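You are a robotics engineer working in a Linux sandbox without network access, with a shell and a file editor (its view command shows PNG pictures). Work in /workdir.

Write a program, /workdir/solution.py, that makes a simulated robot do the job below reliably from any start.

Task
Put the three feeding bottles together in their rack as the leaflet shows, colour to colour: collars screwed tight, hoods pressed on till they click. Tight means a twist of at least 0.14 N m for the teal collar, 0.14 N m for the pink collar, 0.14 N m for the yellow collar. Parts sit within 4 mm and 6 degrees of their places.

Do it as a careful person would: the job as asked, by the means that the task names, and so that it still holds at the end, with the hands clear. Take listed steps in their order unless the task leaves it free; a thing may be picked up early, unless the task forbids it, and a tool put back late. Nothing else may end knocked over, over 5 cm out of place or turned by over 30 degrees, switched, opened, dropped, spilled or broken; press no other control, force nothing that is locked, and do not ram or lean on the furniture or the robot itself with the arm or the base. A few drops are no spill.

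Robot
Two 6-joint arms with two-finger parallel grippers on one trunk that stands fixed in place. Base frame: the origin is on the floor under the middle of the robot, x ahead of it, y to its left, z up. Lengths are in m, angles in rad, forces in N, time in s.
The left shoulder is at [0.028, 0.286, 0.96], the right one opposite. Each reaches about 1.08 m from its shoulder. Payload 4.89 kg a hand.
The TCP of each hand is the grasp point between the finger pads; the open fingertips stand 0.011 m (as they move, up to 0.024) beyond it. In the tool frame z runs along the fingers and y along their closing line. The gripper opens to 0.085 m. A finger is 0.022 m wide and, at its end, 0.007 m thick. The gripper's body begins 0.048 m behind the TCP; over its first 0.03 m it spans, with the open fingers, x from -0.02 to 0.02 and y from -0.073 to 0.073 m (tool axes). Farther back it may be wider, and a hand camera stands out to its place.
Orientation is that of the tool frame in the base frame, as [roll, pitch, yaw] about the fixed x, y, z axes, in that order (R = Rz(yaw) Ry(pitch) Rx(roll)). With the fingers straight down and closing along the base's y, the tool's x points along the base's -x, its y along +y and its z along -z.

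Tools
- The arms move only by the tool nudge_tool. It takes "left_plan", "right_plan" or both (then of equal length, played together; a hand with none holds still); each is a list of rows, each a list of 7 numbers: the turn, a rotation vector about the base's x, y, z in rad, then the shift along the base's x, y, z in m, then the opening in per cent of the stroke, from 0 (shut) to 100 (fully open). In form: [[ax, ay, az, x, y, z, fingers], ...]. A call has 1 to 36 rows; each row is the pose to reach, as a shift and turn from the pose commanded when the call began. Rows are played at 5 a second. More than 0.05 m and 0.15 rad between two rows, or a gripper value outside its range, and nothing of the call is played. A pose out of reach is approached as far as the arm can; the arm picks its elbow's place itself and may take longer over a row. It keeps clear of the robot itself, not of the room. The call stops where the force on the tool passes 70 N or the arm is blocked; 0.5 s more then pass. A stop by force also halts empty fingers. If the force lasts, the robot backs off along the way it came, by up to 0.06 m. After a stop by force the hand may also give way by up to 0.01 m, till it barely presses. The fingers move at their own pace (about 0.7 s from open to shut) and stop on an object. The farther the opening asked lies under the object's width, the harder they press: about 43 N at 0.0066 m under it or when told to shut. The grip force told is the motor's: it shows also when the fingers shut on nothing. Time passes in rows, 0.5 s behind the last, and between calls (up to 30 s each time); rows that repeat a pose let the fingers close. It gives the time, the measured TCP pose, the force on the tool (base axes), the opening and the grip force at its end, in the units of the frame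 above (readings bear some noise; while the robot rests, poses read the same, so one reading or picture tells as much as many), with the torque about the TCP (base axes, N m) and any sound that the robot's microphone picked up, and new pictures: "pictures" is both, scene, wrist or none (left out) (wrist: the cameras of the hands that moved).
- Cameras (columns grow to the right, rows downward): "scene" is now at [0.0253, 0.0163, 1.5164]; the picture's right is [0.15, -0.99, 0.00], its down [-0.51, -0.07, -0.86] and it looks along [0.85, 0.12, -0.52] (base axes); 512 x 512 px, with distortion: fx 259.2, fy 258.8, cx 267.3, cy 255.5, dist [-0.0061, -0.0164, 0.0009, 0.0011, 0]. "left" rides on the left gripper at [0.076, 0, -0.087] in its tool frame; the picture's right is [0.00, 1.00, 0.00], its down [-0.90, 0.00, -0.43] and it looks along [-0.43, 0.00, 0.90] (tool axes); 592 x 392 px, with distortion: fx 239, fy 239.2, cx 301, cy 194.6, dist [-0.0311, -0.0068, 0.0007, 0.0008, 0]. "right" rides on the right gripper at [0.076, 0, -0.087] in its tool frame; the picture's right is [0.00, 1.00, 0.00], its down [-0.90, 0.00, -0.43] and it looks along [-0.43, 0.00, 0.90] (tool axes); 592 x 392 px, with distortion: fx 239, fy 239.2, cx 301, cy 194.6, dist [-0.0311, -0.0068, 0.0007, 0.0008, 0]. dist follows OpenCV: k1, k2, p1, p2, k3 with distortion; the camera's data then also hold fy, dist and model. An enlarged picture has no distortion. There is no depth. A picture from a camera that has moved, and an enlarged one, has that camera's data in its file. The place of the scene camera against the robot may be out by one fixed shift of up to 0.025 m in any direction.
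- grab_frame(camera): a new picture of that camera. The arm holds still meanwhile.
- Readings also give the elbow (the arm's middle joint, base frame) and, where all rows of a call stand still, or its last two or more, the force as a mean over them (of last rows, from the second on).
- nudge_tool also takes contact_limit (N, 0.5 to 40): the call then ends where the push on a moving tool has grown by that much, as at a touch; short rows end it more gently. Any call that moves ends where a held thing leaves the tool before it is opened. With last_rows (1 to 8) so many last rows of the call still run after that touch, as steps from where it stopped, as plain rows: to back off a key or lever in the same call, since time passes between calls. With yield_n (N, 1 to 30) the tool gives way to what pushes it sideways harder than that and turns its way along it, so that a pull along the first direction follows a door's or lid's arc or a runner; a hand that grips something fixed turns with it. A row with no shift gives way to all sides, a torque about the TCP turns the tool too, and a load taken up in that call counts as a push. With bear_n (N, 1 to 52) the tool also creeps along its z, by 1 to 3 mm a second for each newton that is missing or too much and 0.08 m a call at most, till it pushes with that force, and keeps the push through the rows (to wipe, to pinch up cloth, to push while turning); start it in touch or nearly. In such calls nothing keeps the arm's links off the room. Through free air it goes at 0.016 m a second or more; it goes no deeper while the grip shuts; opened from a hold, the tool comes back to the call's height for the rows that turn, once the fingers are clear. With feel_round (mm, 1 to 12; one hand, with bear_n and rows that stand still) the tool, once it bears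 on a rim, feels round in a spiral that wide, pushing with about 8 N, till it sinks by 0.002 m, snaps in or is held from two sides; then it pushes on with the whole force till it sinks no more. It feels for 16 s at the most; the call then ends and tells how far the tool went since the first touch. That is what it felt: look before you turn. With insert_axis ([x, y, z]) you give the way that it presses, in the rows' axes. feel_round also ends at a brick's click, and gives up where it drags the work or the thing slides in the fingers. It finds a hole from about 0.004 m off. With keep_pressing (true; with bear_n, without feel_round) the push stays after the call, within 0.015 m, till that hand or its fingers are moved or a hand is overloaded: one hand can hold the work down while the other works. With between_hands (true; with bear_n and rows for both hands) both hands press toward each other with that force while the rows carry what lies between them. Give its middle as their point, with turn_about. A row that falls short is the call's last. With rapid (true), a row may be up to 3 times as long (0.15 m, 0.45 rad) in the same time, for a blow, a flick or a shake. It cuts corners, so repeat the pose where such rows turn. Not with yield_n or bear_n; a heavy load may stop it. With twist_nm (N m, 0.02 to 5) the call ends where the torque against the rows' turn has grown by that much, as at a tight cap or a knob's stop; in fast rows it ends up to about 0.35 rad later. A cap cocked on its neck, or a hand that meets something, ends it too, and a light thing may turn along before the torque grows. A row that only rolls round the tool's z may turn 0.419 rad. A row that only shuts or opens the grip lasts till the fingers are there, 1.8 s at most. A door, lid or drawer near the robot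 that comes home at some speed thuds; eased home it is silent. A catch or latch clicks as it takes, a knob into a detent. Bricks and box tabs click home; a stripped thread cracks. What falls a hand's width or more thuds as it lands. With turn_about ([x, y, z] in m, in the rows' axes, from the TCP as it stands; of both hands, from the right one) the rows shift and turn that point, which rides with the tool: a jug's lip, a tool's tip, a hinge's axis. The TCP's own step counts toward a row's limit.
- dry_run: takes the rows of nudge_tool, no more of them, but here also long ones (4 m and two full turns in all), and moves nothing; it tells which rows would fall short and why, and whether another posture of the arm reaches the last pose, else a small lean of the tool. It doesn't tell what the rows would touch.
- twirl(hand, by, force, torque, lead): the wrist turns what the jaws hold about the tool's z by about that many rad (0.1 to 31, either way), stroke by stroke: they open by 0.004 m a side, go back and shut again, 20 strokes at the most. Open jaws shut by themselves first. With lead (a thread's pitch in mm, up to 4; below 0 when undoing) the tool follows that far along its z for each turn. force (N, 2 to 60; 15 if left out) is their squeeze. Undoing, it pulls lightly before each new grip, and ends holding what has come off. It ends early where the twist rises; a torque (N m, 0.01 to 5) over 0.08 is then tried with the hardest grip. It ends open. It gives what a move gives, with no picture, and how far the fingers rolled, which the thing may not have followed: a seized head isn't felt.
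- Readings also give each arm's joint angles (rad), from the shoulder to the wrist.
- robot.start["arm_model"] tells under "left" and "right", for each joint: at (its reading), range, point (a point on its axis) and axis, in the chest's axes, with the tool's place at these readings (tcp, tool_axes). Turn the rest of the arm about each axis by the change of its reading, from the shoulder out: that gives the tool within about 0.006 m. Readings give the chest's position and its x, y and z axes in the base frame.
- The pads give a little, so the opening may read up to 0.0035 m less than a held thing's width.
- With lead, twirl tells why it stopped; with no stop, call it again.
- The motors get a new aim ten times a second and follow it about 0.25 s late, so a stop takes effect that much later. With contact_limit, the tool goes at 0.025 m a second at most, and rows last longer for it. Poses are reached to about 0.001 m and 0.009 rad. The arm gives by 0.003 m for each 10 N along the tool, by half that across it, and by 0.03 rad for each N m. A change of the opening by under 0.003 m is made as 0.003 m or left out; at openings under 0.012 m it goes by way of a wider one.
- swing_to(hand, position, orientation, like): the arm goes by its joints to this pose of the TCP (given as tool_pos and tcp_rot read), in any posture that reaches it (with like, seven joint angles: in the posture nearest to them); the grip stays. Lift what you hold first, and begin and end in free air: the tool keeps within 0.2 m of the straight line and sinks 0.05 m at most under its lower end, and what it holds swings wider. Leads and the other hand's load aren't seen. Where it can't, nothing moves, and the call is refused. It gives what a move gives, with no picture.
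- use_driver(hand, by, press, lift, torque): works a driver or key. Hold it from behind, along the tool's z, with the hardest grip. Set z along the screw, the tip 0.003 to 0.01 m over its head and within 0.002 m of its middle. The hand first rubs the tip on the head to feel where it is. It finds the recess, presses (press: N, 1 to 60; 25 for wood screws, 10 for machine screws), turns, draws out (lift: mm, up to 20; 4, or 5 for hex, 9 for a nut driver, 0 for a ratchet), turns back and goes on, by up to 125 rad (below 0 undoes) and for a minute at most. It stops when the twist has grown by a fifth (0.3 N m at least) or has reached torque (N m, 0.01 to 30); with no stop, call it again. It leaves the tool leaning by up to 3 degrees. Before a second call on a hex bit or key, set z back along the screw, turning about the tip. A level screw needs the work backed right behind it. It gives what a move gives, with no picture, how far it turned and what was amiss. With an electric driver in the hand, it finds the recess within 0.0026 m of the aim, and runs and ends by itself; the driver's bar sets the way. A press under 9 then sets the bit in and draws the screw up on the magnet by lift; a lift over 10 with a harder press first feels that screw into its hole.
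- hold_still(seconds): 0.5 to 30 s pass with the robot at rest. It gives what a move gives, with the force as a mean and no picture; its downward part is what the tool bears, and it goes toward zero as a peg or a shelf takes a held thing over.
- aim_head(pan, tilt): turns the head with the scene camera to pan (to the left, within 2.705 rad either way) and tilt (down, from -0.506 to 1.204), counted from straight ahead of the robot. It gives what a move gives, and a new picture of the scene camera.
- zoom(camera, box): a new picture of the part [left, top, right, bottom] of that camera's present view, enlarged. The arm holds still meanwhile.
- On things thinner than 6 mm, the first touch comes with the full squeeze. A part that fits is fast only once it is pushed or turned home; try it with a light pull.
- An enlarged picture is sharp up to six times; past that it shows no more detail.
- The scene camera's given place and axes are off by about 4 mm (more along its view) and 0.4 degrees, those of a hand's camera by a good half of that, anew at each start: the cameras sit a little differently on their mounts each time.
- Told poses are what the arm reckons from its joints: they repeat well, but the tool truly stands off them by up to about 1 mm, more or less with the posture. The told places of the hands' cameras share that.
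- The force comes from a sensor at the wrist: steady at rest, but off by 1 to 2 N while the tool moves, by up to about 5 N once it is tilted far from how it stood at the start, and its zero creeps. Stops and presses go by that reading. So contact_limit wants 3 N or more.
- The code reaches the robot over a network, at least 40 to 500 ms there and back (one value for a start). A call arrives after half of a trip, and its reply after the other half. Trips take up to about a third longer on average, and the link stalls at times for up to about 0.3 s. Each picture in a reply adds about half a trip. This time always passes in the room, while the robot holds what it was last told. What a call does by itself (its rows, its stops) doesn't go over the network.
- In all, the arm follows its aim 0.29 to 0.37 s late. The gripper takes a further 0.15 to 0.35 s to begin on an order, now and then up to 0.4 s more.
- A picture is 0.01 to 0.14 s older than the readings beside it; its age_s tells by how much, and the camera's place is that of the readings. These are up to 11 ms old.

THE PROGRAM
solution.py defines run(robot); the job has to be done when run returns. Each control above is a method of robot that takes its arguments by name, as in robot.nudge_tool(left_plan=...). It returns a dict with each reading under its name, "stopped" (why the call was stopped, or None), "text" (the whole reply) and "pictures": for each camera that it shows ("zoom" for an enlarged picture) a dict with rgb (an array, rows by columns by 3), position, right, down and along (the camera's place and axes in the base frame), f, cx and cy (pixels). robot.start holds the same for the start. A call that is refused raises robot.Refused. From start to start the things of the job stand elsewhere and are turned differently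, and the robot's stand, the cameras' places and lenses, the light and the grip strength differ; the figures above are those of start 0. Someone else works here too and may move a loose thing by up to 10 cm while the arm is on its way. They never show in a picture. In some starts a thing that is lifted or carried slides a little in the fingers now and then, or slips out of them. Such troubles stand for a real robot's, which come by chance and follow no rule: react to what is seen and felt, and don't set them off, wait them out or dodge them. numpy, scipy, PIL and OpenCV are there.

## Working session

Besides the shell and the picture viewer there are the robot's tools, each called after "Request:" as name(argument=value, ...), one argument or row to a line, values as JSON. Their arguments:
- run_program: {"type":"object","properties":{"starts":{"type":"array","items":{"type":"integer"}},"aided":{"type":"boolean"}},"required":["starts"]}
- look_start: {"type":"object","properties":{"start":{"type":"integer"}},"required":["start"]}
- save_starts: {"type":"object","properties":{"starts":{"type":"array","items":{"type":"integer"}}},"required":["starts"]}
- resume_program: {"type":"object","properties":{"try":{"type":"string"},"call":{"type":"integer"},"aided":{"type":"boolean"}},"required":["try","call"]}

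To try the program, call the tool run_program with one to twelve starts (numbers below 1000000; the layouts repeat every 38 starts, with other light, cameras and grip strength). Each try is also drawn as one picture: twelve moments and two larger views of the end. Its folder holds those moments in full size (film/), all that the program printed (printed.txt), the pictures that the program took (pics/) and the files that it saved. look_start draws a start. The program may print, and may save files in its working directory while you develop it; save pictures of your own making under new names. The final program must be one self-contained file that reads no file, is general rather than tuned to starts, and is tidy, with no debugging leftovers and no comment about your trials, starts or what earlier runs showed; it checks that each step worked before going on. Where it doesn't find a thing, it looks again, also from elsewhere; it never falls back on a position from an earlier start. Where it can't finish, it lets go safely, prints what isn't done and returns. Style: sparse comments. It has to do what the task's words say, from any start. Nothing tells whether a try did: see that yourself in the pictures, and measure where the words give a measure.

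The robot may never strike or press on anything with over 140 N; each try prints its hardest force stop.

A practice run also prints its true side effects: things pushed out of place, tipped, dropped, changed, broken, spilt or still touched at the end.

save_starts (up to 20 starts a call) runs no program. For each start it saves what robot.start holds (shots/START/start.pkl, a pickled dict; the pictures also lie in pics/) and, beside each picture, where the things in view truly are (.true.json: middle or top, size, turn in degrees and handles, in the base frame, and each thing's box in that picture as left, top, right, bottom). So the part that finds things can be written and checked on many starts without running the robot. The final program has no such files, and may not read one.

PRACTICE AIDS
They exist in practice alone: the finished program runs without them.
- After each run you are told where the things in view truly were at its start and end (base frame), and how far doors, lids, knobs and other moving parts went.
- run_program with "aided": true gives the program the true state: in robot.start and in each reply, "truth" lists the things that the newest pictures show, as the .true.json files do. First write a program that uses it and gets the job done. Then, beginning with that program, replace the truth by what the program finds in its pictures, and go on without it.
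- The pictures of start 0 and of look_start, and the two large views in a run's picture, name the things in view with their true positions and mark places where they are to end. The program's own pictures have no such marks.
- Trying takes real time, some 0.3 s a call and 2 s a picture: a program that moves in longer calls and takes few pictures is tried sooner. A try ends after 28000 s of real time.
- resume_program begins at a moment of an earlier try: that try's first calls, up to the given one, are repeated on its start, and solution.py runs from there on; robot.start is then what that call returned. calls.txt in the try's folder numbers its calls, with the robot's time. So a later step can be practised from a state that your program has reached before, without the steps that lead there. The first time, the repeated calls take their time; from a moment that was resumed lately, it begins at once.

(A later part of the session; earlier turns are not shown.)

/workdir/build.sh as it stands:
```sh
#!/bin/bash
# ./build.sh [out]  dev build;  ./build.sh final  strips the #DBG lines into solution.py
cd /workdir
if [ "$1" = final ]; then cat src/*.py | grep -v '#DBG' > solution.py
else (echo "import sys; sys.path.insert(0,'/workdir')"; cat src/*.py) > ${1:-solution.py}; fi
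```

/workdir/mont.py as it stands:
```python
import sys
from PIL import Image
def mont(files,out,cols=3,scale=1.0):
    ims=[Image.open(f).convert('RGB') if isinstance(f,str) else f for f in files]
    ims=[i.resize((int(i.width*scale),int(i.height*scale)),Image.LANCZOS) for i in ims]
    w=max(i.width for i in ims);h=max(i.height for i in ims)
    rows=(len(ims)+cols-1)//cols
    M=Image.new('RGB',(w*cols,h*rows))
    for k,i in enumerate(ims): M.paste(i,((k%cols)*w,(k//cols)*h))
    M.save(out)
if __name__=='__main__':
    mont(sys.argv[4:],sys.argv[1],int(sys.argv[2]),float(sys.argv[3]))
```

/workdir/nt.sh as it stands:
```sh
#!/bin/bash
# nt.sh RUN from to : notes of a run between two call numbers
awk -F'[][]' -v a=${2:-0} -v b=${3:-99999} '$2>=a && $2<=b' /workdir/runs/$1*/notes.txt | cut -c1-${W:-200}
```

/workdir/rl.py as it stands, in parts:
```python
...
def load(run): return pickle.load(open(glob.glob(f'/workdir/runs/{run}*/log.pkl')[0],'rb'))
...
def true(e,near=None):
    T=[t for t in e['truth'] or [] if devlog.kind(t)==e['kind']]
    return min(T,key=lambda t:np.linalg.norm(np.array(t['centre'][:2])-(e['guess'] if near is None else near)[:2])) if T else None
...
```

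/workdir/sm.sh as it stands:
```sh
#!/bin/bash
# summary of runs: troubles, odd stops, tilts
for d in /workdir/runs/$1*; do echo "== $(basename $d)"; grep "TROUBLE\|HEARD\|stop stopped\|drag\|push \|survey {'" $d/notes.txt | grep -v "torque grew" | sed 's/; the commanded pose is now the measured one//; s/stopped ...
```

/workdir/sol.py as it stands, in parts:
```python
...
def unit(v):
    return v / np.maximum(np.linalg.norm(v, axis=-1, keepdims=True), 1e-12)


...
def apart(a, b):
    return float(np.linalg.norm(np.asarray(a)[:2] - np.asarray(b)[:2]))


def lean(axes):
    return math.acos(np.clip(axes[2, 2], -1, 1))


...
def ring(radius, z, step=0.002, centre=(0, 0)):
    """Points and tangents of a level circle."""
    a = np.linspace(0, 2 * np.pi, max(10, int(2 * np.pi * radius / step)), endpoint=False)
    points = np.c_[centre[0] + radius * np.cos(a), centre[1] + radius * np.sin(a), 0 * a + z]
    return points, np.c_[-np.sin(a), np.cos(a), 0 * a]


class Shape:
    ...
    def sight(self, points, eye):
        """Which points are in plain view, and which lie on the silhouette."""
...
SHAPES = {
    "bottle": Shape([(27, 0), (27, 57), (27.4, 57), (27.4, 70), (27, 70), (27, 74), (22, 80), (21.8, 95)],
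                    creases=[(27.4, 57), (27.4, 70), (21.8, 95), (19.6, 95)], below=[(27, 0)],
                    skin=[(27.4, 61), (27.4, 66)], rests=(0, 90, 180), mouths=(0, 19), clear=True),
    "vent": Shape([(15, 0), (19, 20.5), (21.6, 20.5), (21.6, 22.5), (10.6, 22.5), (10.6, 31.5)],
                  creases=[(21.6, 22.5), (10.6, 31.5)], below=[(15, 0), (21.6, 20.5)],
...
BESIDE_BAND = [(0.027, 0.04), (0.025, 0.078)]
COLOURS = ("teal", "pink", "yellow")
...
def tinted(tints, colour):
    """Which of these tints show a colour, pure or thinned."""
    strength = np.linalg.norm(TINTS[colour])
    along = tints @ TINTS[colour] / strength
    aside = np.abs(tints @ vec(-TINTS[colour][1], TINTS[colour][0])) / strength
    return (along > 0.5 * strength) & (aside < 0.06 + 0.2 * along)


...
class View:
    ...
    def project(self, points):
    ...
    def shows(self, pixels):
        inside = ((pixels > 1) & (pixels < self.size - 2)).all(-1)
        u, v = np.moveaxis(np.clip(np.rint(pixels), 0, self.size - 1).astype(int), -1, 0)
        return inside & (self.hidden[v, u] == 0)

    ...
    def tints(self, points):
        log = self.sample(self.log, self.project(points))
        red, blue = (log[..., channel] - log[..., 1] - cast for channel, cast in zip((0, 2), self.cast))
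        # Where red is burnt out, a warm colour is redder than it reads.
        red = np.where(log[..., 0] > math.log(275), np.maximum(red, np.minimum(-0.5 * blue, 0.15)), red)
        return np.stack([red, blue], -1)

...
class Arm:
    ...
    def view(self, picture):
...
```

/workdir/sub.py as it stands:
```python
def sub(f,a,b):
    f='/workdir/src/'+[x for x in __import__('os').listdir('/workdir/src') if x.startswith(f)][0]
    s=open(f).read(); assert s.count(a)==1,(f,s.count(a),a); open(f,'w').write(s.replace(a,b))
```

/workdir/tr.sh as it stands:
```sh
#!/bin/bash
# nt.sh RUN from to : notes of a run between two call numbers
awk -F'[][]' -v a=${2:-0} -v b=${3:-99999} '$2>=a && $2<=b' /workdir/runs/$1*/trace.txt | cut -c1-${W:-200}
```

```bash
cd /workdir && W=150 ./nt.sh 027_start13 135 300 | grep -v " NO \|tray \|seated None" | head -60
```

```text
[153] rack L rack ok [853.5 325.1 740.1] s0.59 v0.94 lean0  err -0.5 0.1 0.1 t0
[158] survey {'bottle': ['yellow']} 2 True
[164] inspect L bottle ok [772.1 300.8 744.3] s0.87 v1.00 lean0  err 1.1 0.8 -1.2 t0
[164]    seated [ 0.   0.1 -1.7]
[170] inspect L bottle ok [853.5 324.8 744.2] s0.87 v1.00 lean0 p0.53 err 0.5 0.8 -1.3 t0
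[170]    seated [ 0.  -0.3 -1.8]
[177] fallen? bottle [0.912 0.879 0.74 ] 0.67
[179] inspect L bottle ok [957.4 859.8 769. ] s0.53 v1.00 lean92 y0.66 err -0.3 0.4 1.4 t90
[179] stock [1, 1, 0] {}
[181] inspect L bottle ok [958.1 860.4 766.9] s0.63 v1.00 lean90 y0.91 err 0.0 0.3 0.6 t90
[184] inspect L bottle ok [958.6 860.4 766. ] s0.76 v1.00 lean90 y0.48 err 0.6 0.3 0.0 t90
[186] inspect L bottle ok [959.1 859.9 766.8] s0.72 v0.89 lean90  err 1.2 -0.0 0.4 t90
[187] grip bottle tilt 1.58 cost 1.1 gap 136 swing -1.0 pitch 0.70 L p=914.4 886.7 774.0 F=0.6 0.6 0.4 Tz=-0.11 w=52.5 g=17
[190] held L bottle ok [958.6 860.3 898.1] s0.61 v0.73 lean90  err -0.4 0.3 -0.1 t90
[190]    moved [ 0.4 -0.2 -0.8]
[190] aside bottle [0.873 0.561 0.744] upright at -0.88 rest 0.00 None
[193] held L bottle ok [872.1 562.2 773.9] s0.92 v0.73 lean0  err -0.0 -0.0 0.4 t1
[193]    moved [ 0.2 -0.1  0.5]
[195] stop touch L p=876.0 554.8 795.9 F=-0.7 -1.9 -0.8 Tz=-0.08 w=52.5 g=17
[195] lower bottle short 0.6 L p=876.0 554.8 795.9 F=-0.7 -1.9 -0.8 Tz=-0.08 w=52.5 g=17
[199] inspect L bottle ok [873.5 561.9 743.3] s0.79 v1.00 lean0 y0.38 err 1.5 0.9 -0.2 t0
[202] inspect L bottle ok [873.3 562.1 743.5] s0.82 v1.00 lean0 y0.40 err 1.3 1.1 -0.0 t0
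[204] inspect L bottle ok [873.4 562.3 744.2] s0.73 v1.00 lean0 y0.46 err 1.4 1.3 0.7 t0
[205] grip bottle tilt 0.00 cost 0.0 gap 158 swing 0.0 pitch -0.00 L p=873.9 562.1 818.0 F=0.4 -0.4 0.7 Tz=-0.01 w=54.0 g=24
[209] rack L rack ok [854.1 325.1 740.4] s0.99 v0.35 lean0  err 0.1 0.1 0.4 t0
[210] held L bottle ok [963.1 345.9 873. ] s0.64 v0.84 lean6  err 1.4 0.3 0.3 t6
[210]    moved [-0.3  0.1 -0.1]
[213] held L bottle ok [935.3 349.6 776.4] s0.72 v0.84 lean0  err 1.5 0.5 -0.1 t0
[213]    moved [ 0.2  0.  -0.1]
[215] lower bottle short 0.1 L p=936.0 349.1 820.0 F=-0.2 0.8 2.2 Tz=-0.01 w=54.0 g=24
[218] inspect L bottle ok [935.7 349.5 745.3] s0.76 v1.00 lean0 y0.36 err 1.7 0.5 -0.2 t0
[218]    seated [ 0.   0.5 -0.7]
[220] inspect L vent ok [785.5 520.6 744.1] s0.97 v1.00 lean0 b1.00 err 0.5 0.6 0.6 t0
[223] inspect L vent ok [785.8 520.7 743.9] s0.93 v0.92 lean0 b1.00 err 0.8 0.7 0.4 t0
[225] inspect L vent ok [785.8 520.8 744. ] s0.92 v0.75 lean0 b1.00 err 0.8 0.8 0.5 t0
[226] grip vent tilt 0.00 cost 0.0 gap 39 swing 0.0 pitch -0.00 L p=785.4 521.1 793.1 F=-0.4 -0.1 0.2 Tz=-0.01 w=20.7 g=24
[230] inspect L bottle ok [771.9 300.8 745.6] s0.87 v1.00 lean0  err 0.9 0.8 0.1 t0
[231] held L vent ok [816.3 291.9 886.3] s0.88 v0.62 lean1  err 1.1 -0.1 0.8 t1
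[231]    moved [ 0.1  0.1 -0.4]
[234] held L vent ok [772.3 300.6 845.8] s0.87 v0.61 lean0  err 1.3 0.7 0.3 t0
[234]    moved [-0.   0.   0.1]
[236] stop touch L p=771.4 300.5 870.3 F=-0.7 -0.6 0.8 Tz=-0.02 w=20.7 g=24
[237] stop touch L p=771.3 300.3 870.3 F=-0.9 -0.4 1.0 Tz=-0.03 w=20.7 g=24
[237] lower vent short 1.1 L p=771.3 300.3 870.3 F=-0.9 -0.4 1.0 Tz=-0.03 w=20.7 g=24
[240] inspect L vent ok [771.8 300.3 820.8] s0.90 v0.97 lean0 b1.00 err 0.8 0.3 0.3 t0
[240]    seated [-0.1 -0.5  0.3]
[242] inspect L vent ok [785.3 605.5 743.8] s0.97 v1.00 lean0 b1.00 err 0.3 0.5 0.3 t0
[245] inspect L vent ok [785.9 605.8 744. ] s0.93 v0.91 lean0 b1.00 err 0.9 0.8 0.5 t0
[247] inspect L vent ok [786.  605.8 743.8] s0.93 v0.75 lean0 b1.00 err 1.0 0.8 0.3 t0
[248] grip vent tilt 0.00 cost 0.0 gap 61 swing 0.0 pitch -0.00 L p=785.9 605.7 792.6 F=0.1 -0.5 0.9 Tz=-0.01 w=20.7 g=25
[252] inspect L bottle ok [853.1 324.5 745.2] s0.88 v1.00 lean0 p0.08 err 0.1 0.5 -0.3 t0
[253] held L vent ok [897.4 318.1 885.8] s0.88 v0.61 lean1  err 1.2 0.1 0.3 t1
[253]    moved [-0.   0.1  0.2]
[256] held L vent ok [853.9 324.4 846.4] s0.91 v0.61 lean0  err 0.9 0.4 -0.1 t0
[256]    moved [-0.  0. -0.]
[258] lower vent short 0.4 L p=853.5 324.9 869.7 F=-0.6 0.5 4.0 Tz=-0.02 w=20.7 g=24
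[261] inspect L vent ok [854.  325.1 820.9] s0.94 v0.96 lean0 b1.00 err 1.0 1.1 0.4 t0
[261]    seated [0.9 0.6 0.4]
[263] inspect L vent ok [825.1 706.2 744.1] s0.96 v1.00 lean0 b1.00 err 0.1 0.2 0.6 t0
[266] inspect L vent ok [825.6 706.4 744.3] s0.94 v0.92 lean0 b1.00 err 0.6 0.4 0.8 t0
```

View /workdir/runs/027_start13/film.png

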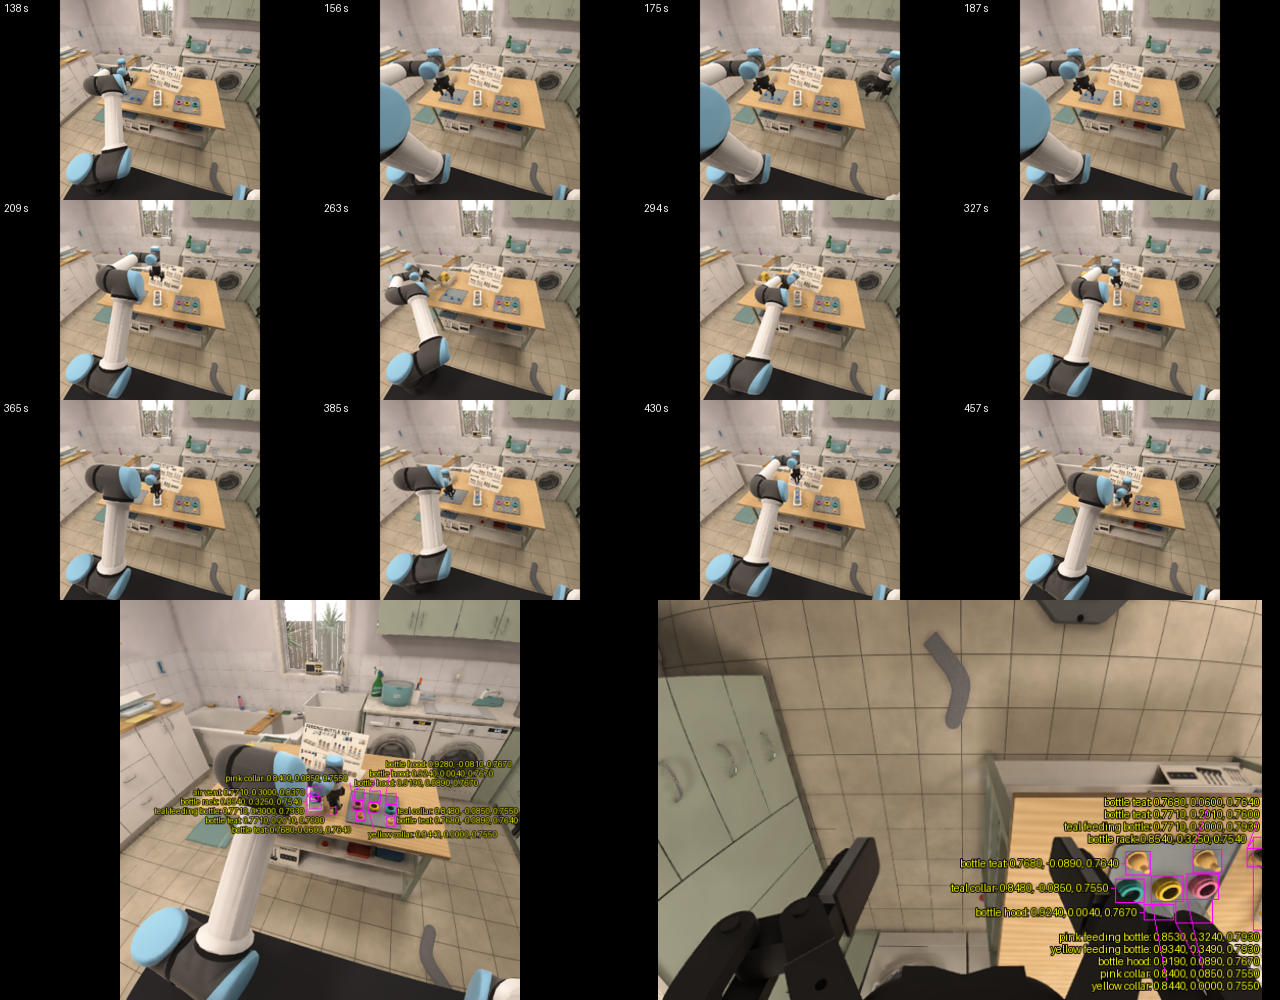

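```bash
cd /workdir && cat > /tmp/t3.py <<'E'
import sys; sys.path.insert(0,'/workdir')
from rl import *
import os,collections
def paint(v,foot,axes,mode):
    eye=(v.at-foot)@axes
    def shares(rings):
        p=np.vstack([ring(r,z,0.005)[0] for r,z in rings])
        if mode is None: seen=SHAPES['bottle'].sight(p,eye)[0]
        else: seen=(unit(eye-p)[:,:2]*unit(p[:,:2])).sum(1)>mode
        P=foot+p@axes.T; t=v.tints(P); sh=seen&v.shows(v.project(P))
        return np.array([(tinted(t,c)&sh).sum() for c in COLOURS])/max(sh.sum(),1)
    return shares(SHAPES['bottle'].skin)-shares(BESIDE_BAND)
R=[];F=[]
for d in sorted(glob.glob('/workdir/runs/02[0-7]*')):
    if not os.path.exists(d+'/log.pkl'): continue
    L=pickle.load(open(d+'/log.pkl','rb'))
    for e in L:
        if e['tag']!='inspect' or e['kind']!='bottle' or not e['fit'] or not e['truth']: continue
        f=e['fit']; mid=f[0]+f[1][:,2]*.0475; t=true(e,mid)
        v=view(e); P=[paint(v,f[0],f[1],m) for m in (None,0,.05,.15)]
        if t and np.linalg.norm(t['centre']-mid)<.005 and abs(t['tilt']-np.degrees(lean(f[1])))<10:
            c=[i for i,c in enumerate(COLOURS) if c in t['name']][0]
            ray=unit(v.at-mid)@f[1][:,2]
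            R.append([np.degrees(np.arccos(ray)),*[p[c] for p in P],f[2],max(np.delete(P[1],c))])
        elif f[2]>.3: F.append([f[2],*[p.max() for p in P]])
R=np.array(R);F=np.array(F); np.set_printoptions(precision=2,suppress=True)
for a,b in((0,10),(10,14),(14,18),(18,25),(25,35),(35,180)):
    r=R[(R[:,0]>=a)&(R[:,0]<b)]
    if len(r): print(a,b,len(r),'min',r[:,1:6].min(0),'p10',np.percentile(r[:,1:5],10,axis=0),'other',r[:,6].max())
print(F[np.argsort(-F[:,2])][:8])
E
./build.sh sol.py; python3 /tmp/t3.py
```

```text
0 10 36 min [ 0.   -0.35  0.    0.    0.78] p10 [ 0.   -0.13  0.    0.  ] other 0.0
10 14 11 min [0.   0.   0.   0.   0.72] p10 [0. 0. 0. 0.] other 0.0
14 18 5 min [0.  0.  0.  0.  0.8] p10 [0. 0. 0. 0.] other 0.0
18 25 152 min [0.   0.   0.   0.   0.72] p10 [0.22 0.43 0.41 0.39] other 0.0
25 35 84 min [0.31 0.62 0.67 0.8  0.6 ] p10 [0.41 0.72 0.78 0.9 ] other 0.0
35 180 10 min [0.52 0.66 0.66 0.68 0.53] p10 [0.54 0.66 0.66 0.68] other 0.0
[[0.54 1.   1.   1.   1.  ]
 [0.64 1.   1.   1.   1.  ]
 [0.31 0.38 0.38 0.38 0.39]
 [0.31 0.3  0.25 0.27 0.29]
 [0.35 0.06 0.12 0.12 0.13]
 [0.34 0.06 0.12 0.12 0.13]
 [0.48 0.06 0.07 0.07 0.07]
 [0.37 0.05 0.   0.   0.  ]]
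```

```bash
cd /workdir && cat >> /tmp/t3.py <<'E'
for d in sorted(glob.glob('/workdir/runs/02[0-7]*')):
    if not os.path.exists(d+'/log.pkl'): continue
    for e in pickle.load(open(d+'/log.pkl','rb')):
        if e['tag']!='inspect' or e['kind']!='bottle' or not e['fit'] or not e['truth']: continue
        f=e['fit']; mid=f[0]+f[1][:,2]*.0475; t=true(e,mid); v=view(e); p=paint(v,f[0],f[1],.1)
        ang=np.degrees(np.arccos(unit(v.at-mid)@f[1][:,2]))
        ok=t and np.linalg.norm(t['centre']-mid)<.005 and abs(t['tilt']-np.degrees(lean(f[1])))<10
        if (ok and ang>18 and p.max()<.45 and f[0][2]<.7452) or (not ok and p.max()>.5): print(d[14:],e['call'],ok,'%.0f'%ang,np.round(p,2),'dist %.2f'%np.linalg.norm(v.at-mid),np.round(f[0],3),t['name'][:4])
E
python3 /tmp/t3.py | tail -n +15
```

```text
022_start2 21 False 57 [0. 1. 0.] dist 0.64 [0.93 0.33 0.74] pink
022_start3 113 True 23 [0.   0.   0.25] dist 0.19 [0.87 0.27 0.74] yell
022_start6 68 True 24 [0. 0. 0.] dist 0.19 [0.9  0.25 0.74] teal
023_start2 21 False 57 [0. 1. 0.] dist 0.64 [0.93 0.33 0.74] pink
023_start9 67 True 24 [0. 0. 0.] dist 0.19 [0.65 0.4  0.74] teal
024_start12 43 False 52 [0.   0.52 0.  ] dist 0.56 [0.78 0.08 0.74] pink
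024_start13 126 False 64 [0.   0.   0.64] dist 0.79 [1.1  0.83 0.74] yell
024_start13 142 False 53 [0.  0.  0.8] dist 0.58 [1.03 0.83 0.74] yell
024_start13 146 False 67 [0.   0.   0.62] dist 0.90 [1.04 0.84 0.74] yell
024_start13 184 False 64 [0.   0.   0.64] dist 0.79 [1.1  0.83 0.74] yell
024_start13 202 False 67 [0.   0.   0.58] dist 0.90 [1.04 0.83 0.74] yell
024_start13 240 False 64 [0.   0.   0.68] dist 0.79 [1.1  0.83 0.74] yell
024_start13 260 False 67 [0.   0.   0.58] dist 0.90 [1.04 0.83 0.74] yell
024_start13 298 False 64 [0.   0.   0.64] dist 0.79 [1.1  0.83 0.74] yell
024_start13 312 False 53 [0.   0.   0.83] dist 0.58 [1.03 0.83 0.74] yell
024_start13 316 False 67 [0.  0.  0.6] dist 0.90 [1.04 0.83 0.74] yell
026_start13 133 False 63 [0.   0.   0.64] dist 0.79 [1.1  0.83 0.74] yell
026_start13 154 False 67 [0.   0.   0.59] dist 0.90 [1.04 0.83 0.74] yell
026_start13 237 False 64 [0.   0.   0.64] dist 0.80 [1.11 0.83 0.74] yell
026_start13 251 False 53 [0.  0.  0.8] dist 0.58 [1.03 0.83 0.74] yell
026_start13 255 False 67 [0.   0.   0.68] dist 0.90 [1.05 0.83 0.74] yell
027_start13 129 False 63 [0.   0.   0.68] dist 0.79 [1.09 0.83 0.74] yell
027_start13 144 False 60 [ 0.   -0.46  0.87] dist 0.69 [0.81 0.09 0.74] teal
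027_start13 147 False 67 [0.   0.   0.61] dist 0.90 [1.04 0.84 0.74] yell
```

```bash
cd /workdir && cat > /tmp/p2.py <<'E'
from sub import sub
sub('c_','''            seen = SHAPES[kind].sight(points, eye)[0] if SHAPES[kind].clear else True
''','''            seen = (unit(eye - points)[:, :2] * unit(points[:, :2])).sum(1) > 0.1 if kind == "bottle" else True
''')
E
python3 /tmp/p2.py && ./build.sh && ./build.sh sol.py && python3 -c "import sol"; echo '{"run":"024_start13","call":98,"state":88,"until":290,"cap":1100}' > resume.json
```

```text
(no output)
```

Request:
run_program(
  starts=[0,12,14,15],
  aided=true,
)

```text
start 0: the program ran to its end; ended at 1431 s after 676 calls; force stops 0; side effects: none; picture: runs/028_start0/film.png
truly, at the start (base frame, m): bottle rack middle [0.912, 0.205, 0.754], turned -180.0 degrees; teal feeding bottle middle [0.907, 0.449, 0.791], turned -114.0 degrees; air vent middle [0.794, 0.544, 0.76], turned -159.0 degrees; bottle teat middle [0.83, -0.076, 0.764], turned -89.0 degrees; pink feeding bottle middle [0.938, 0.363, 0.791], turned -13.0 degrees; air vent middle [0.791, 0.477, 0.76], turned 161.0 degrees; bottle teat middle [0.83, -0.142, 0.764], turned 80.0 degrees; yellow feeding bottle middle [0.955, 0.54, 0.791], turned -90.0 degrees; air vent middle [0.835, 0.37, 0.76], turned -90.0 degrees; bottle teat middle [0.834, -0.246, 0.764], turned -89.0 degrees; teal collar middle [0.914, -0.245, 0.755], turned -89.0 degrees; bottle hood middle [0.99, -0.073, 0.767], turned -89.0 degrees; pink collar middle [0.91, -0.075, 0.755], turned -89.0 degrees; bottle hood middle [0.992, -0.158, 0.767], turned -89.0 degrees; yellow collar middle [0.912, -0.16, 0.755], turned -89.0 degrees; bottle hood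 middle [1.003, -0.246, 0.767], turned 88.0 degrees
truly, at the end (base frame, m): bottle rack middle [0.908, 0.204, 0.754], turned -180.0 degrees; teal feeding bottle middle [0.994, 0.204, 0.793], turned 155.0 degrees; bottle teat middle [0.995, 0.204, 0.863], turned -158.0 degrees; pink feeding bottle middle [0.91, 0.203, 0.793], turned -116.0 degrees; bottle teat middle [0.909, 0.203, 0.863], turned -3.0 degrees; yellow feeding bottle middle [0.825, 0.203, 0.793], turned 156.0 degrees; bottle teat middle [0.825, 0.203, 0.863], turned -146.0 degrees; teal collar middle [0.994, 0.204, 0.841], turned -7.0 degrees; bottle hood middle [0.994, 0.204, 0.868], turned -56.0 degrees; pink collar middle [0.91, 0.203, 0.841], turned -1.0 degrees; bottle hood middle [0.91, 0.203, 0.868], turned -59.0 degrees; yellow collar middle [0.825, 0.203, 0.841], turned 29.0 degrees; bottle hood middle [0.825, 0.203, 0.868], turned 118.0 degrees
END calls 676 clock 1431.0
The three bottles are put together.

start 12: the program ran to its end; ended at 998 s after 533 calls; force stops 0; side effects: none; picture: runs/028_start12/film.png
truly, at the start (base frame, m): bottle rack middle [0.742, 0.171, 0.754], turned 8.0 degrees; teal feeding bottle middle [0.882, 0.555, 0.791], turned -88.0 degrees; air vent middle [0.735, 0.64, 0.76], turned -90.0 degrees; bottle teat middle [0.699, 0.021, 0.764], turned 153.0 degrees; pink feeding bottle middle [0.877, 0.461, 0.791], turned 58.0 degrees; air vent middle [0.714, 0.546, 0.76], turned 93.0 degrees; bottle teat middle [0.71, -0.053, 0.764], turned -88.0 degrees; yellow feeding bottle middle [0.831, 0.655, 0.791], turned 0.0 degrees; air vent middle [0.735, 0.47, 0.76], turned -90.0 degrees; bottle teat middle [0.713, -0.138,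 0.764], turned -88.0 degrees; teal collar middle [0.793, -0.135, 0.755], turned -88.0 degrees; bottle hood middle [0.867, 0.038, 0.767], turned -88.0 degrees; pink collar middle [0.787, 0.035, 0.755], turned -88.0 degrees; bottle hood middle [0.87, -0.047, 0.767], turned -88.0 degrees; yellow collar middle [0.79, -0.05, 0.755], turned -88.0 degrees; bottle hood middle [0.873, -0.132, 0.767], turned -88.0 degrees
truly, at the end (base frame, m): bottle rack middle [0.743, 0.171, 0.754], turned 8.0 degrees; teal feeding bottle middle [0.66, 0.16, 0.793], turned 152.0 degrees; air vent middle [0.828, 0.182, 0.837], turned 144.0 degrees; bottle teat middle [0.66, 0.159, 0.863], turned 49.0 degrees; pink feeding bottle middle [0.744, 0.171, 0.793], turned -9.0 degrees; air vent middle [0.66, 0.159, 0.837], turned -28.0 degrees; bottle teat middle [0.743, 0.171, 0.863], turned -136.0 degrees; yellow feeding bottle middle [0.828, 0.183, 0.793], turned -123.0 degrees; air vent middle [0.743, 0.171, 0.837], turned -160.0 degrees; bottle teat middle [0.828, 0.182, 0.863], turned -156.0 degrees; teal collar middle [0.66, 0.16, 0.841], turned 29.0 degrees; bottle hood middle [0.66, 0.16, 0.868], turned -86.0 degrees; pink collar middle [0.744, 0.171, 0.841], turned 70.0 degrees; bottle hood middle [0.744, 0.171, 0.868], turned -78.0 degrees; yellow collar middle [0.828, 0.183, 0.841], turned 18.0 degrees; bottle hood middle [0.828, 0.183, 0.868], turned -61.0 degrees
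END calls 533 clock 998.2
The three bottles are put together.

start 14: the program ran to its end; ended at 1438 s after 698 calls; force stops 0; side effects: none; picture: runs/028_start14/film.png
truly, at the start (base frame, m): bottle rack middle [0.852, 0.225, 0.754], turned -167.0 degrees; teal feeding bottle middle [0.905, 0.505, 0.791], turned -90.0 degrees; air vent middle [0.828, 0.534, 0.76], turned 124.0 degrees; bottle teat middle [0.781, 0.069, 0.76], turned -40.0 degrees; pink feeding bottle middle [0.905, 0.42, 0.791], turned -90.0 degrees; air vent middle [0.752, 0.49, 0.76], turned -48.0 degrees; bottle teat middle [0.767, -0.099, 0.764], turned -93.0 degrees; yellow feeding bottle middle [0.905, 0.59, 0.791], turned -90.0 degrees; air vent middle [0.785, 0.42, 0.76], turned -90.0 degrees; bottle teat middle [0.762, -0.184, 0.764], turned -93.0 degrees; teal collar middle [0.842, -0.188, 0.755], turned -93.0 degrees; bottle hood middle [0.932, -0.023, 0.767], turned -93.0 degrees; pink collar middle [0.852, -0.019, 0.755], turned -93.0 degrees; bottle hood middle [0.927, -0.108, 0.767], turned -93.0 degrees; yellow collar middle [0.847, -0.103, 0.755], turned -93.0 degrees; bottle hood middle [0.922, -0.193, 0.767], turned -93.0 degrees
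truly, at the end (base frame, m): bottle rack middle [0.841, 0.223, 0.754], turned -167.0 degrees; teal feeding bottle middle [0.925, 0.243, 0.793], turned -8.0 degrees; bottle teat middle [0.924, 0.244, 0.863], turned -179.0 degrees; pink feeding bottle middle [0.842, 0.224, 0.793], turned 165.0 degrees; bottle teat middle [0.841, 0.224, 0.863], turned -179.0 degrees; yellow feeding bottle middle [0.759, 0.205, 0.793], turned 152.0 degrees; bottle teat middle [0.76, 0.204, 0.863], turned -158.0 degrees; teal collar middle [0.925, 0.243, 0.841], turned -122.0 degrees; bottle hood middle [0.925, 0.243, 0.868], turned -81.0 degrees; pink collar middle [0.842, 0.224, 0.841], turned 41.0 degrees; bottle hood middle [0.842, 0.224, 0.868], turned -77.0 degrees; yellow collar middle [0.759, 0.205, 0.841], turned 12.0 degrees; bottle hood middle [0.759, 0.205, 0.868], turned -61.0 degrees; bottle tray middle [0.84, 0.505, 0.745], turned -90.0 degrees
Trouble with the yellow set's hood: the hood is no longer where it was
Trouble with the yellow set's hood: the hood is no longer where it was
Trouble with the yellow set's hood: the hood slipped out of the fingers
END calls 698 clock 1438.0
The three bottles are put together.

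start 15: the program ran to its end; ended at 1137 s after 623 calls; force stops 0; side effects: none; picture: runs/028_start15/film.png
truly, at the start (base frame, m): bottle rack middle [0.843, 0.254, 0.754], turned 13.0 degrees; teal feeding bottle middle [0.88, 0.502, 0.791], turned -44.0 degrees; air vent middle [0.741, 0.604, 0.76], turned 37.0 degrees; bottle teat middle [0.754, 0.091, 0.76], turned 88.0 degrees; pink feeding bottle middle [0.917, 0.408, 0.791], turned -111.0 degrees; air vent middle [0.787, 0.527, 0.76], turned -123.0 degrees; bottle teat middle [0.756, -0.026, 0.764], turned 112.0 degrees; yellow feeding bottle middle [0.924, 0.607, 0.791], turned -117.0 degrees; air vent middle [0.785, 0.42, 0.76], turned -90.0 degrees; bottle teat middle [0.76, -0.19, 0.764], turned -90.0 degrees; teal collar middle [0.84, -0.19, 0.755], turned -90.0 degrees; bottle hood middle [0.92, -0.02, 0.767], turned -90.0 degrees; pink collar middle [0.84, -0.02, 0.755], turned -90.0 degrees; bottle hood middle [0.92, -0.105, 0.767], turned -90.0 degrees; yellow collar middle [0.84, -0.105, 0.755], turned -90.0 degrees; bottle hood middle [0.92, -0.19, 0.767], turned -90.0 degrees
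truly, at the end (base frame, m): bottle rack middle [0.844, 0.254, 0.754], turned 13.0 degrees; teal feeding bottle middle [0.762, 0.235, 0.793], turned -149.0 degrees; air vent middle [0.762, 0.234, 0.837], turned -82.0 degrees; bottle teat middle [0.762, 0.235, 0.863], turned 10.0 degrees; pink feeding bottle middle [0.845, 0.254, 0.793], turned 148.0 degrees; air vent middle [0.927, 0.274, 0.837], turned 128.0 degrees; bottle teat middle [0.845, 0.254, 0.863], turned 27.0 degrees; yellow feeding bottle middle [0.927, 0.274, 0.793], turned 131.0 degrees; air vent middle [0.844, 0.254, 0.837], turned 166.0 degrees; bottle teat middle [0.927, 0.274, 0.863], turned -167.0 degrees; teal collar middle [0.762, 0.235, 0.841], turned 16.0 degrees; bottle hood middle [0.762, 0.235, 0.868], turned -77.0 degrees; pink collar middle [0.845, 0.254, 0.841], turned 47.0 degrees; bottle hood middle [0.844, 0.254, 0.868], turned -90.0 degrees; yellow collar middle [0.927, 0.274, 0.841], turned 25.0 degrees; bottle hood middle [0.927, 0.274, 0.868], turned -53.0 degrees
Trouble with the yellow set's bottle: the bottle is no longer where it was
END calls 623 clock 1137.1
The three bottles are put together.
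```

```bash
cd /workdir; ./sm.sh 028; grep -B4 -A1 "TROUBLE" runs/028_start14/notes.txt | cut -c1-150; grep -B2 "TROUBLE" runs/028_start15/notes.txt | cut -c1-150
```

```text
== 028_start0
[51] drag 0.07999999999999999 L p=728.4 203.3 777.8 F=2.9 -0.2 -0.3 Tz=-0.02 w=0.0 g=33
[669] push L p=760.5 203.2 775.5 F=-3.0 1.1 -0.2 Tz=-0.05 w=30.2 g=0
== 028_start12
== 028_start14
[55] drag 0.01 L p=742.0 199.6 778.9 F=1.7 -0.2 0.1 Tz=0.01 w=0.0 g=32
[215] stop (left hand): the held thing left the tool L p=767.8 -99.0 771.8 F=-0.6 -0.4 0.0 Tz=0.02 w=31.5 g=6
[217] stop (left hand): the held thing left the tool L p=767.6 -99.1 774.9 F=-0.8 -0.1 -0.6 Tz=0.01 w=29.3 g=2
[564] TROUBLE the yellow set's hood the hood is no longer where it was 
[588] TROUBLE the yellow set's hood the hood is no longer where it was 
[638] stop (left hand): the held thing left the tool L p=697.6 89.7 802.1 F=-0.4 -0.7 -0.2 Tz=0.01 w=50.5 g=0
[643] TROUBLE the yellow set's hood the hood slipped out of the fingers 
== 028_start15
[96] TROUBLE the yellow set's bottle the bottle is no longer where it was 
[592] stop (left hand): the held thing left the tool L p=792.5 -50.5 776.1 F=0.6 -0.5 0.5 Tz=-0.01 w=52.8 g=0
[594] stop (left hand): the held thing left the tool L p=792.4 -50.9 789.9 F=0.4 0.0 0.1 Tz=-0.02 w=55.6 g=2
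[555] press 25 L p=841.8 224.2 915.9 F=-2.2 -0.4 25.1 Tz=0.02 w=0.0 g=32 
[556] press 35 L p=841.9 224.0 914.7 F=-3.6 -0.5 34.0 Tz=0.02 w=0.0 g=32 snap
[561] inspect R hood ok [ 926.7 -193.3  753.9] s0.63 v1.00 lean21  err -3.6 -1.3 8.4 t0
[564] inspect R hood NO [ 927.3 -192.8  754. ] s0.31 v1.00 lean22  err -3.2 -0.3 8.4 t0
[564] TROUBLE the yellow set's hood the hood is no longer where it was 
[567] tray [ 846. -104.  740.] 3.07 0.77 0.81 1.0
--
[582]    seated [ 1.9 -0.8 -3.5]
[582] stock [5, 5, 4] {}
[585] inspect R hood ok [ 926.5 -191.6  753.9] s0.63 v1.00 lean22  err -3.6 -1.2 8.2 t0
[588] inspect R hood NO [ 926.7 -192.3  753.9] s0.31 v1.00 lean22  err -3.8 -0.6 8.2 t0
[588] TROUBLE the yellow set's hood the hood is no longer where it was 
[591] tray [ 844. -104.  740.] 3.11 0.76 0.74 1.0
--
[639]    moved [ 2.   0.4 25.3]
[642] inspect L collar ok [758.2 204.8 830.5] s0.90 v1.00 lean0 y1.00 err -0.8 -0.2 0.5 t0
[643] held L hood ok [798.8 191.7 925.5] s0.19 v1.00 lean0  FALSE
[643]    moved [-0.1  0.1 -2. ]
[643] TROUBLE the yellow set's hood the hood slipped out of the fingers 
[646] tray [ 845. -104.  740.] 3.07 0.78 0.83 1.0
[93] inspect L bottle ok [923.8 607.  743.9] s0.80 v1.00 lean0 y1.00 err -0.2 0.0 0.4 t0
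[96] inspect L bottle NO [929.  608.7 744.1] s0.18 v1.00 lean0  FALSE
[96] TROUBLE the yellow set's bottle the bottle is no longer where it was 
```

```bash
cd /workdir && W=150 ./nt.sh 028_start14 630 643; ./tr.sh 028_start14 635 641; ./tr.sh 028_start15 590 597;  python3 rl.py 028_start14 561 564 636 639 643 $(grep -m1 -n "inspect R hood ok" <(./nt.sh 028_start14 605 640) | sed 's/.*\[\([0-9]*\)\] inspect.*/\1/')
```

```text
[630] inspect L hood ok [698.7  90.1 739.7] s0.66 v1.00 lean0  err 0.7 0.1 -0.3 t0
[634] inspect L hood ok [697.8  89.9 740.4] s0.73 v1.00 lean0  err -0.2 -0.1 0.4 t0
[636] inspect L hood ok [697.8  89.8 740.3] s0.71 v1.00 lean0  err -0.2 -0.2 0.3 t0
[637] grip hood tilt 0.00 cost 0.0 gap 31 swing -0.0 pitch -0.00 L p=697.7 89.8 772.5 F=-0.4 -0.5 1.5 Tz=0.02 w=52.7 g=8
[638] stop stopped in row 6 (left hand): the held thing left the tool; the commanded pose is now the measured one L p=697.6 89.7 802.1 F=-0.4 -0.7 -0.
[639] held L hood ok [696.1  91.  744.2] s0.53 v1.00 lean0  err -1.9 0.9 4.2 t0
[639]    moved [ 2.   0.4 25.3]
[642] inspect L collar ok [758.2 204.8 830.5] s0.90 v1.00 lean0 y1.00 err -0.8 -0.2 0.5 t0
[643] held L hood ok [798.8 191.7 925.5] s0.19 v1.00 lean0  FALSE
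[643]    moved [-0.1  0.1 -2. ]
[643] TROUBLE the yellow set's hood the hood slipped out of the fingers 
[635] nudge l 15 d= -0.8 -0.1 -42.3 r=0.00 o=67.0 cont=4.0 | p= 697.7 89.8 772.1 y=2.66 F= -0.2 -0.4 0.6 T=0.03 w=67.3 g=0  
[637] nudge l 2 d= 0.0 0.0 0.0 r=0.00 o=50.0 | p= 697.7 89.8 772.5 y=2.66 F= -0.4 -0.5 1.5 T=0.02 w=52.7 g=8  
[638] nudge l 6 d= 0.0 0.0 30.0 r=0.00 o=50.0 | p= 697.6 89.7 802.1 y=2.66 F= -0.4 -0.7 -0.2 T=0.01 w=50.5 g=0 (left hand): the held thing left the tool;  
[640] nudge l 9 d= 0.0 0.0 172.6 r=0.00 o=50.0 | p= 697.6 89.7 974.8 y=2.66 F= 0.0 -0.8 -0.2 T=0.01 w=50.5 g=0  
[641] nudge l 6 d= 103.1 100.9 6.9 r=0.18 o=50.0 | p= 800.6 190.8 981.3 y=2.84 F= -0.1 -0.5 1.0 T=0.01 w=50.5 g=0  
[590] nudge l 15 d= -0.0 -0.0 -42.2 r=0.00 o=67.0 cont=4.0 | p= 792.6 -50.7 776.5 y=2.57 F= 0.7 -0.6 0.1 T=0.00 w=67.2 g=0  
[592] nudge l 2 d= 0.0 0.0 0.0 r=0.00 o=50.0 | p= 792.5 -50.5 776.1 y=2.57 F= 0.6 -0.5 0.5 T=-0.01 w=52.8 g=0 (left hand): the held thing left the tool;  
[593] nudge l 2 d= 0.0 0.0 0.0 r=0.00 o=50.0 | p= 792.4 -50.6 776.4 y=2.57 F= 0.6 -0.7 0.5 T=0.00 w=51.6 g=5  
[594] nudge l 6 d= 0.0 0.0 30.0 r=0.00 o=50.0 | p= 792.4 -50.9 789.9 y=2.57 F= 0.4 0.0 0.1 T=-0.02 w=55.6 g=2 (left hand): the held thing left the tool;  
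[596] nudge l 3 d= 0.0 0.3 16.5 r=0.00 o=50.0 | p= 792.6 -50.8 806.5 y=2.57 F= 0.7 -0.7 0.0 T=-0.02 w=51.6 g=10  
[597] nudge l 8 d= 0.0 0.0 156.3 r=0.00 o=50.0 | p= 792.5 -50.6 962.9 y=2.57 F= 0.7 -0.3 -0.2 T=-0.02 w=51.6 g=9  
```

View /workdir/v/a.png

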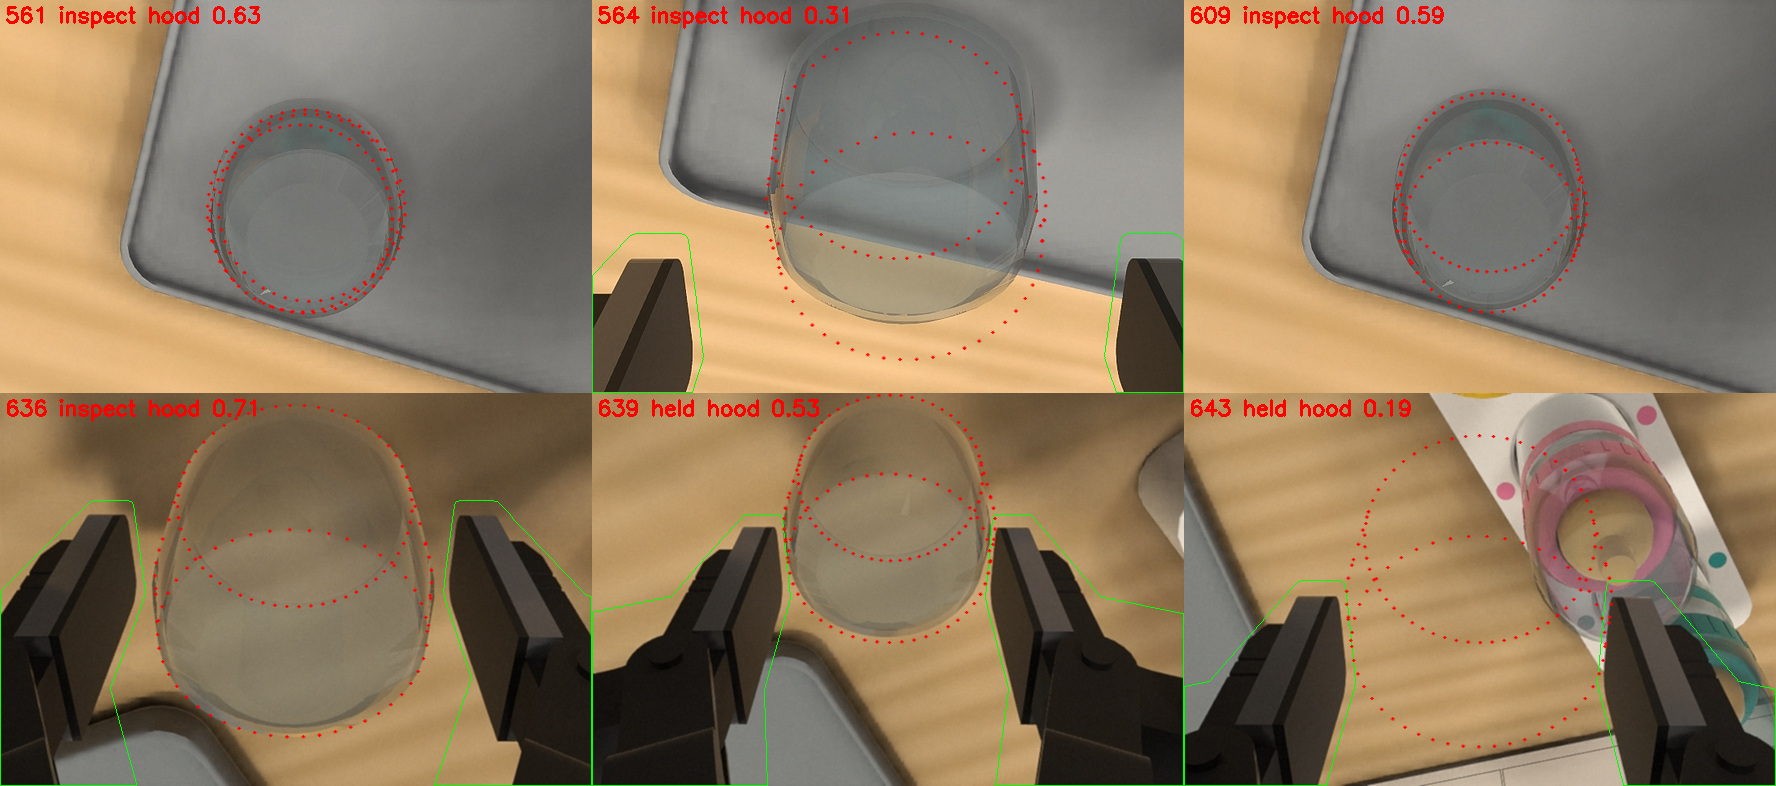

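```bash
cd /workdir && cat > /tmp/t4.py <<'E'
import sys; sys.path.insert(0,'/workdir')
from rl import *
import os,collections,re
R=collections.defaultdict(list)
for d in sorted(glob.glob('/workdir/runs/02[78]*')):
    for e in pickle.load(open(d+'/log.pkl','rb')):
        if e['tag']=='inspect' and len(e.get('tilts',()))and e['truth'] and len(e['rivals'])==2:
            t=true(e)
            if t and apart(t['centre'],e['guess'])<.012 and t['tilt']<3 and e['guess'][2]<.75: R[e['kind']].append(e['rivals'])
for k,a in R.items():
    a=np.array(a); i=np.argsort(a[:,0,0]-a[:,1,0])[:5]
    print(k,len(a),'upright min %.2f med %.2f'%(a[:,0,0].min(),np.median(a[:,0,0])),'closest',[(x[0,0],x[1,0],round(np.degrees(x[1,1]))) for x in a[i].tolist() for x in [np.array(x)]])
G=collections.defaultdict(list)
for d in sorted(glob.glob('/workdir/runs/02[2-8]*')):
    if not os.path.exists(d+'/trace.txt'): continue
    tr={int(m[1]):(float(m[2]),float(m[3])) for l in open(d+'/trace.txt') for m in [re.match(r'\[(\d+)\].* w=([\d.]+) g=(\d+)',l)] if m}
    for l in open(d+'/notes.txt'):
        m=re.match(r'\[(\d+)\] held . (teat|hood) ok .* s([\d.]+) ',l)
        if m:
            c=max(k for k in tr if k<=int(m[1])); G[m[2]].append((tr[c][1],tr[c][0],float(m[3]),d[14:],c))
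for k,a in G.items(): print(k,len(a),'median',np.median([x[:3] for x in a],0),'max g',max(a)[:2],sorted(a)[:9])
E
python3 /tmp/t4.py | sed 's/np.float64//g'; sed -n 1,40p fe.py
```

```text
bottle 14 upright min 0.72 med 0.79 closest [((0.72), (0.49), 179), ((0.79), (0.51), 178), ((0.78), (0.49), 179), ((0.77), (0.46), 179), ((0.83), (0.51), 179)]
vent 15 upright min 0.96 med 0.97 closest [((0.96), (0.63), 19), ((0.97), (0.62), 19), ((0.96), (0.61), 19), ((0.96), (0.61), 19), ((0.96), (0.6), 19)]
teat 14 upright min 0.85 med 0.94 closest [((0.94), (0.79), 20), ((0.94), (0.7), 21), ((0.86), (0.61), 21), ((0.95), (0.69), 21), ((0.85), (0.57), 21)]
collar 17 upright min 0.78 med 0.90 closest [((0.8), (0.64), 178), ((0.78), (0.59), 178), ((0.87), (0.59), 18), ((0.86), (0.54), 21), ((0.91), (0.59), 180)]
hood 24 upright min 0.56 med 0.70 closest [((0.56), (0.63), 22), ((0.57), (0.63), 21), ((0.59), (0.61), 22), ((0.69), (0.7), 19), ((0.66), (0.58), 21)]
teat 111 median [ 3.   29.2   0.83] max g (5.0, 28.9) [(1.0, 29.6, 0.9, '024_start10', 220), (2.0, 28.8, 0.68, '028_start0', 219), (2.0, 28.8, 0.79, '028_start0', 215), (2.0, 28.8, 0.83, '028_start0', 240), (2.0, 29.1, 0.68, '022_start3', 188), (2.0, 29.1, 0.69, '022_start3', 228), (2.0, 29.1, 0.7, '022_start3', 184), (2.0, 29.1, 0.77, '024_start11', 199), (2.0, 29.1, 0.82, '022_start4', 251)]
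hood 113 median [10.   52.4   0.59] max g (14.0, 52.4) [(0.0, 49.7, 0.21, '024_start12', 587), (0.0, 50.5, 0.19, '028_start14', 641), (0.0, 50.5, 0.53, '028_start14', 638), (2.0, 55.6, 0.75, '028_start15', 594), (6.0, 51.5, 0.66, '028_start14', 622), (6.0, 51.8, 0.57, '028_start0', 618), (6.0, 51.8, 0.59, '028_start0', 622), (6.0, 52.0, 0.58, '028_start14', 677), (6.0, 52.0, 0.59, '028_start14', 673)]
from rl import *
import time
tag=sys.argv[1]; ims=[]; rng=np.random.default_rng(0)
for r in sys.argv[2:]:
    for e in load(r):
        if e['tag']!=tag: continue
        t=e['thing']; v=view(e); k=e['kind']; S=SHAPES[k]; c=np.array(t['centre'])
        if c[2]<.7: continue
        fl=.744 if c[2]-S.rest_height(np.radians(t['tilt']))>.742 else .74
        t0=time.time(); f=fit_lying(v,k,vec(*(c[:2]+rng.uniform(-.012,.012,2)),fl),.02,np.r_[S.rests,.35])
        up=fit_standing(v,S,vec(*c[:2],fl),.012)
        mid=f.foot+f.axes[:,2]*devlog.H[k]/2
        print(r,k,'tilt',t['tilt'],'got %.0f'%np.degrees(lean(f.axes)),'head %.0f yaw %.0f'%(np.degrees(math.atan2(f.axes[1,2],f.axes[0,2])),t['yaw']),'s%.2f up%.2f'%(f.score,up.score),np.round((mid-c)*1e3,1),{c[0]:round(float(x),2) for c,x in v.paint(k,f.foot,f.axes).items()},'%.1fs'%(time.time()-t0))
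        ims.append(draw(e,(f.foot,f.axes,f.score)))
mont(ims[:16],'v/a.png',4,.65)
```

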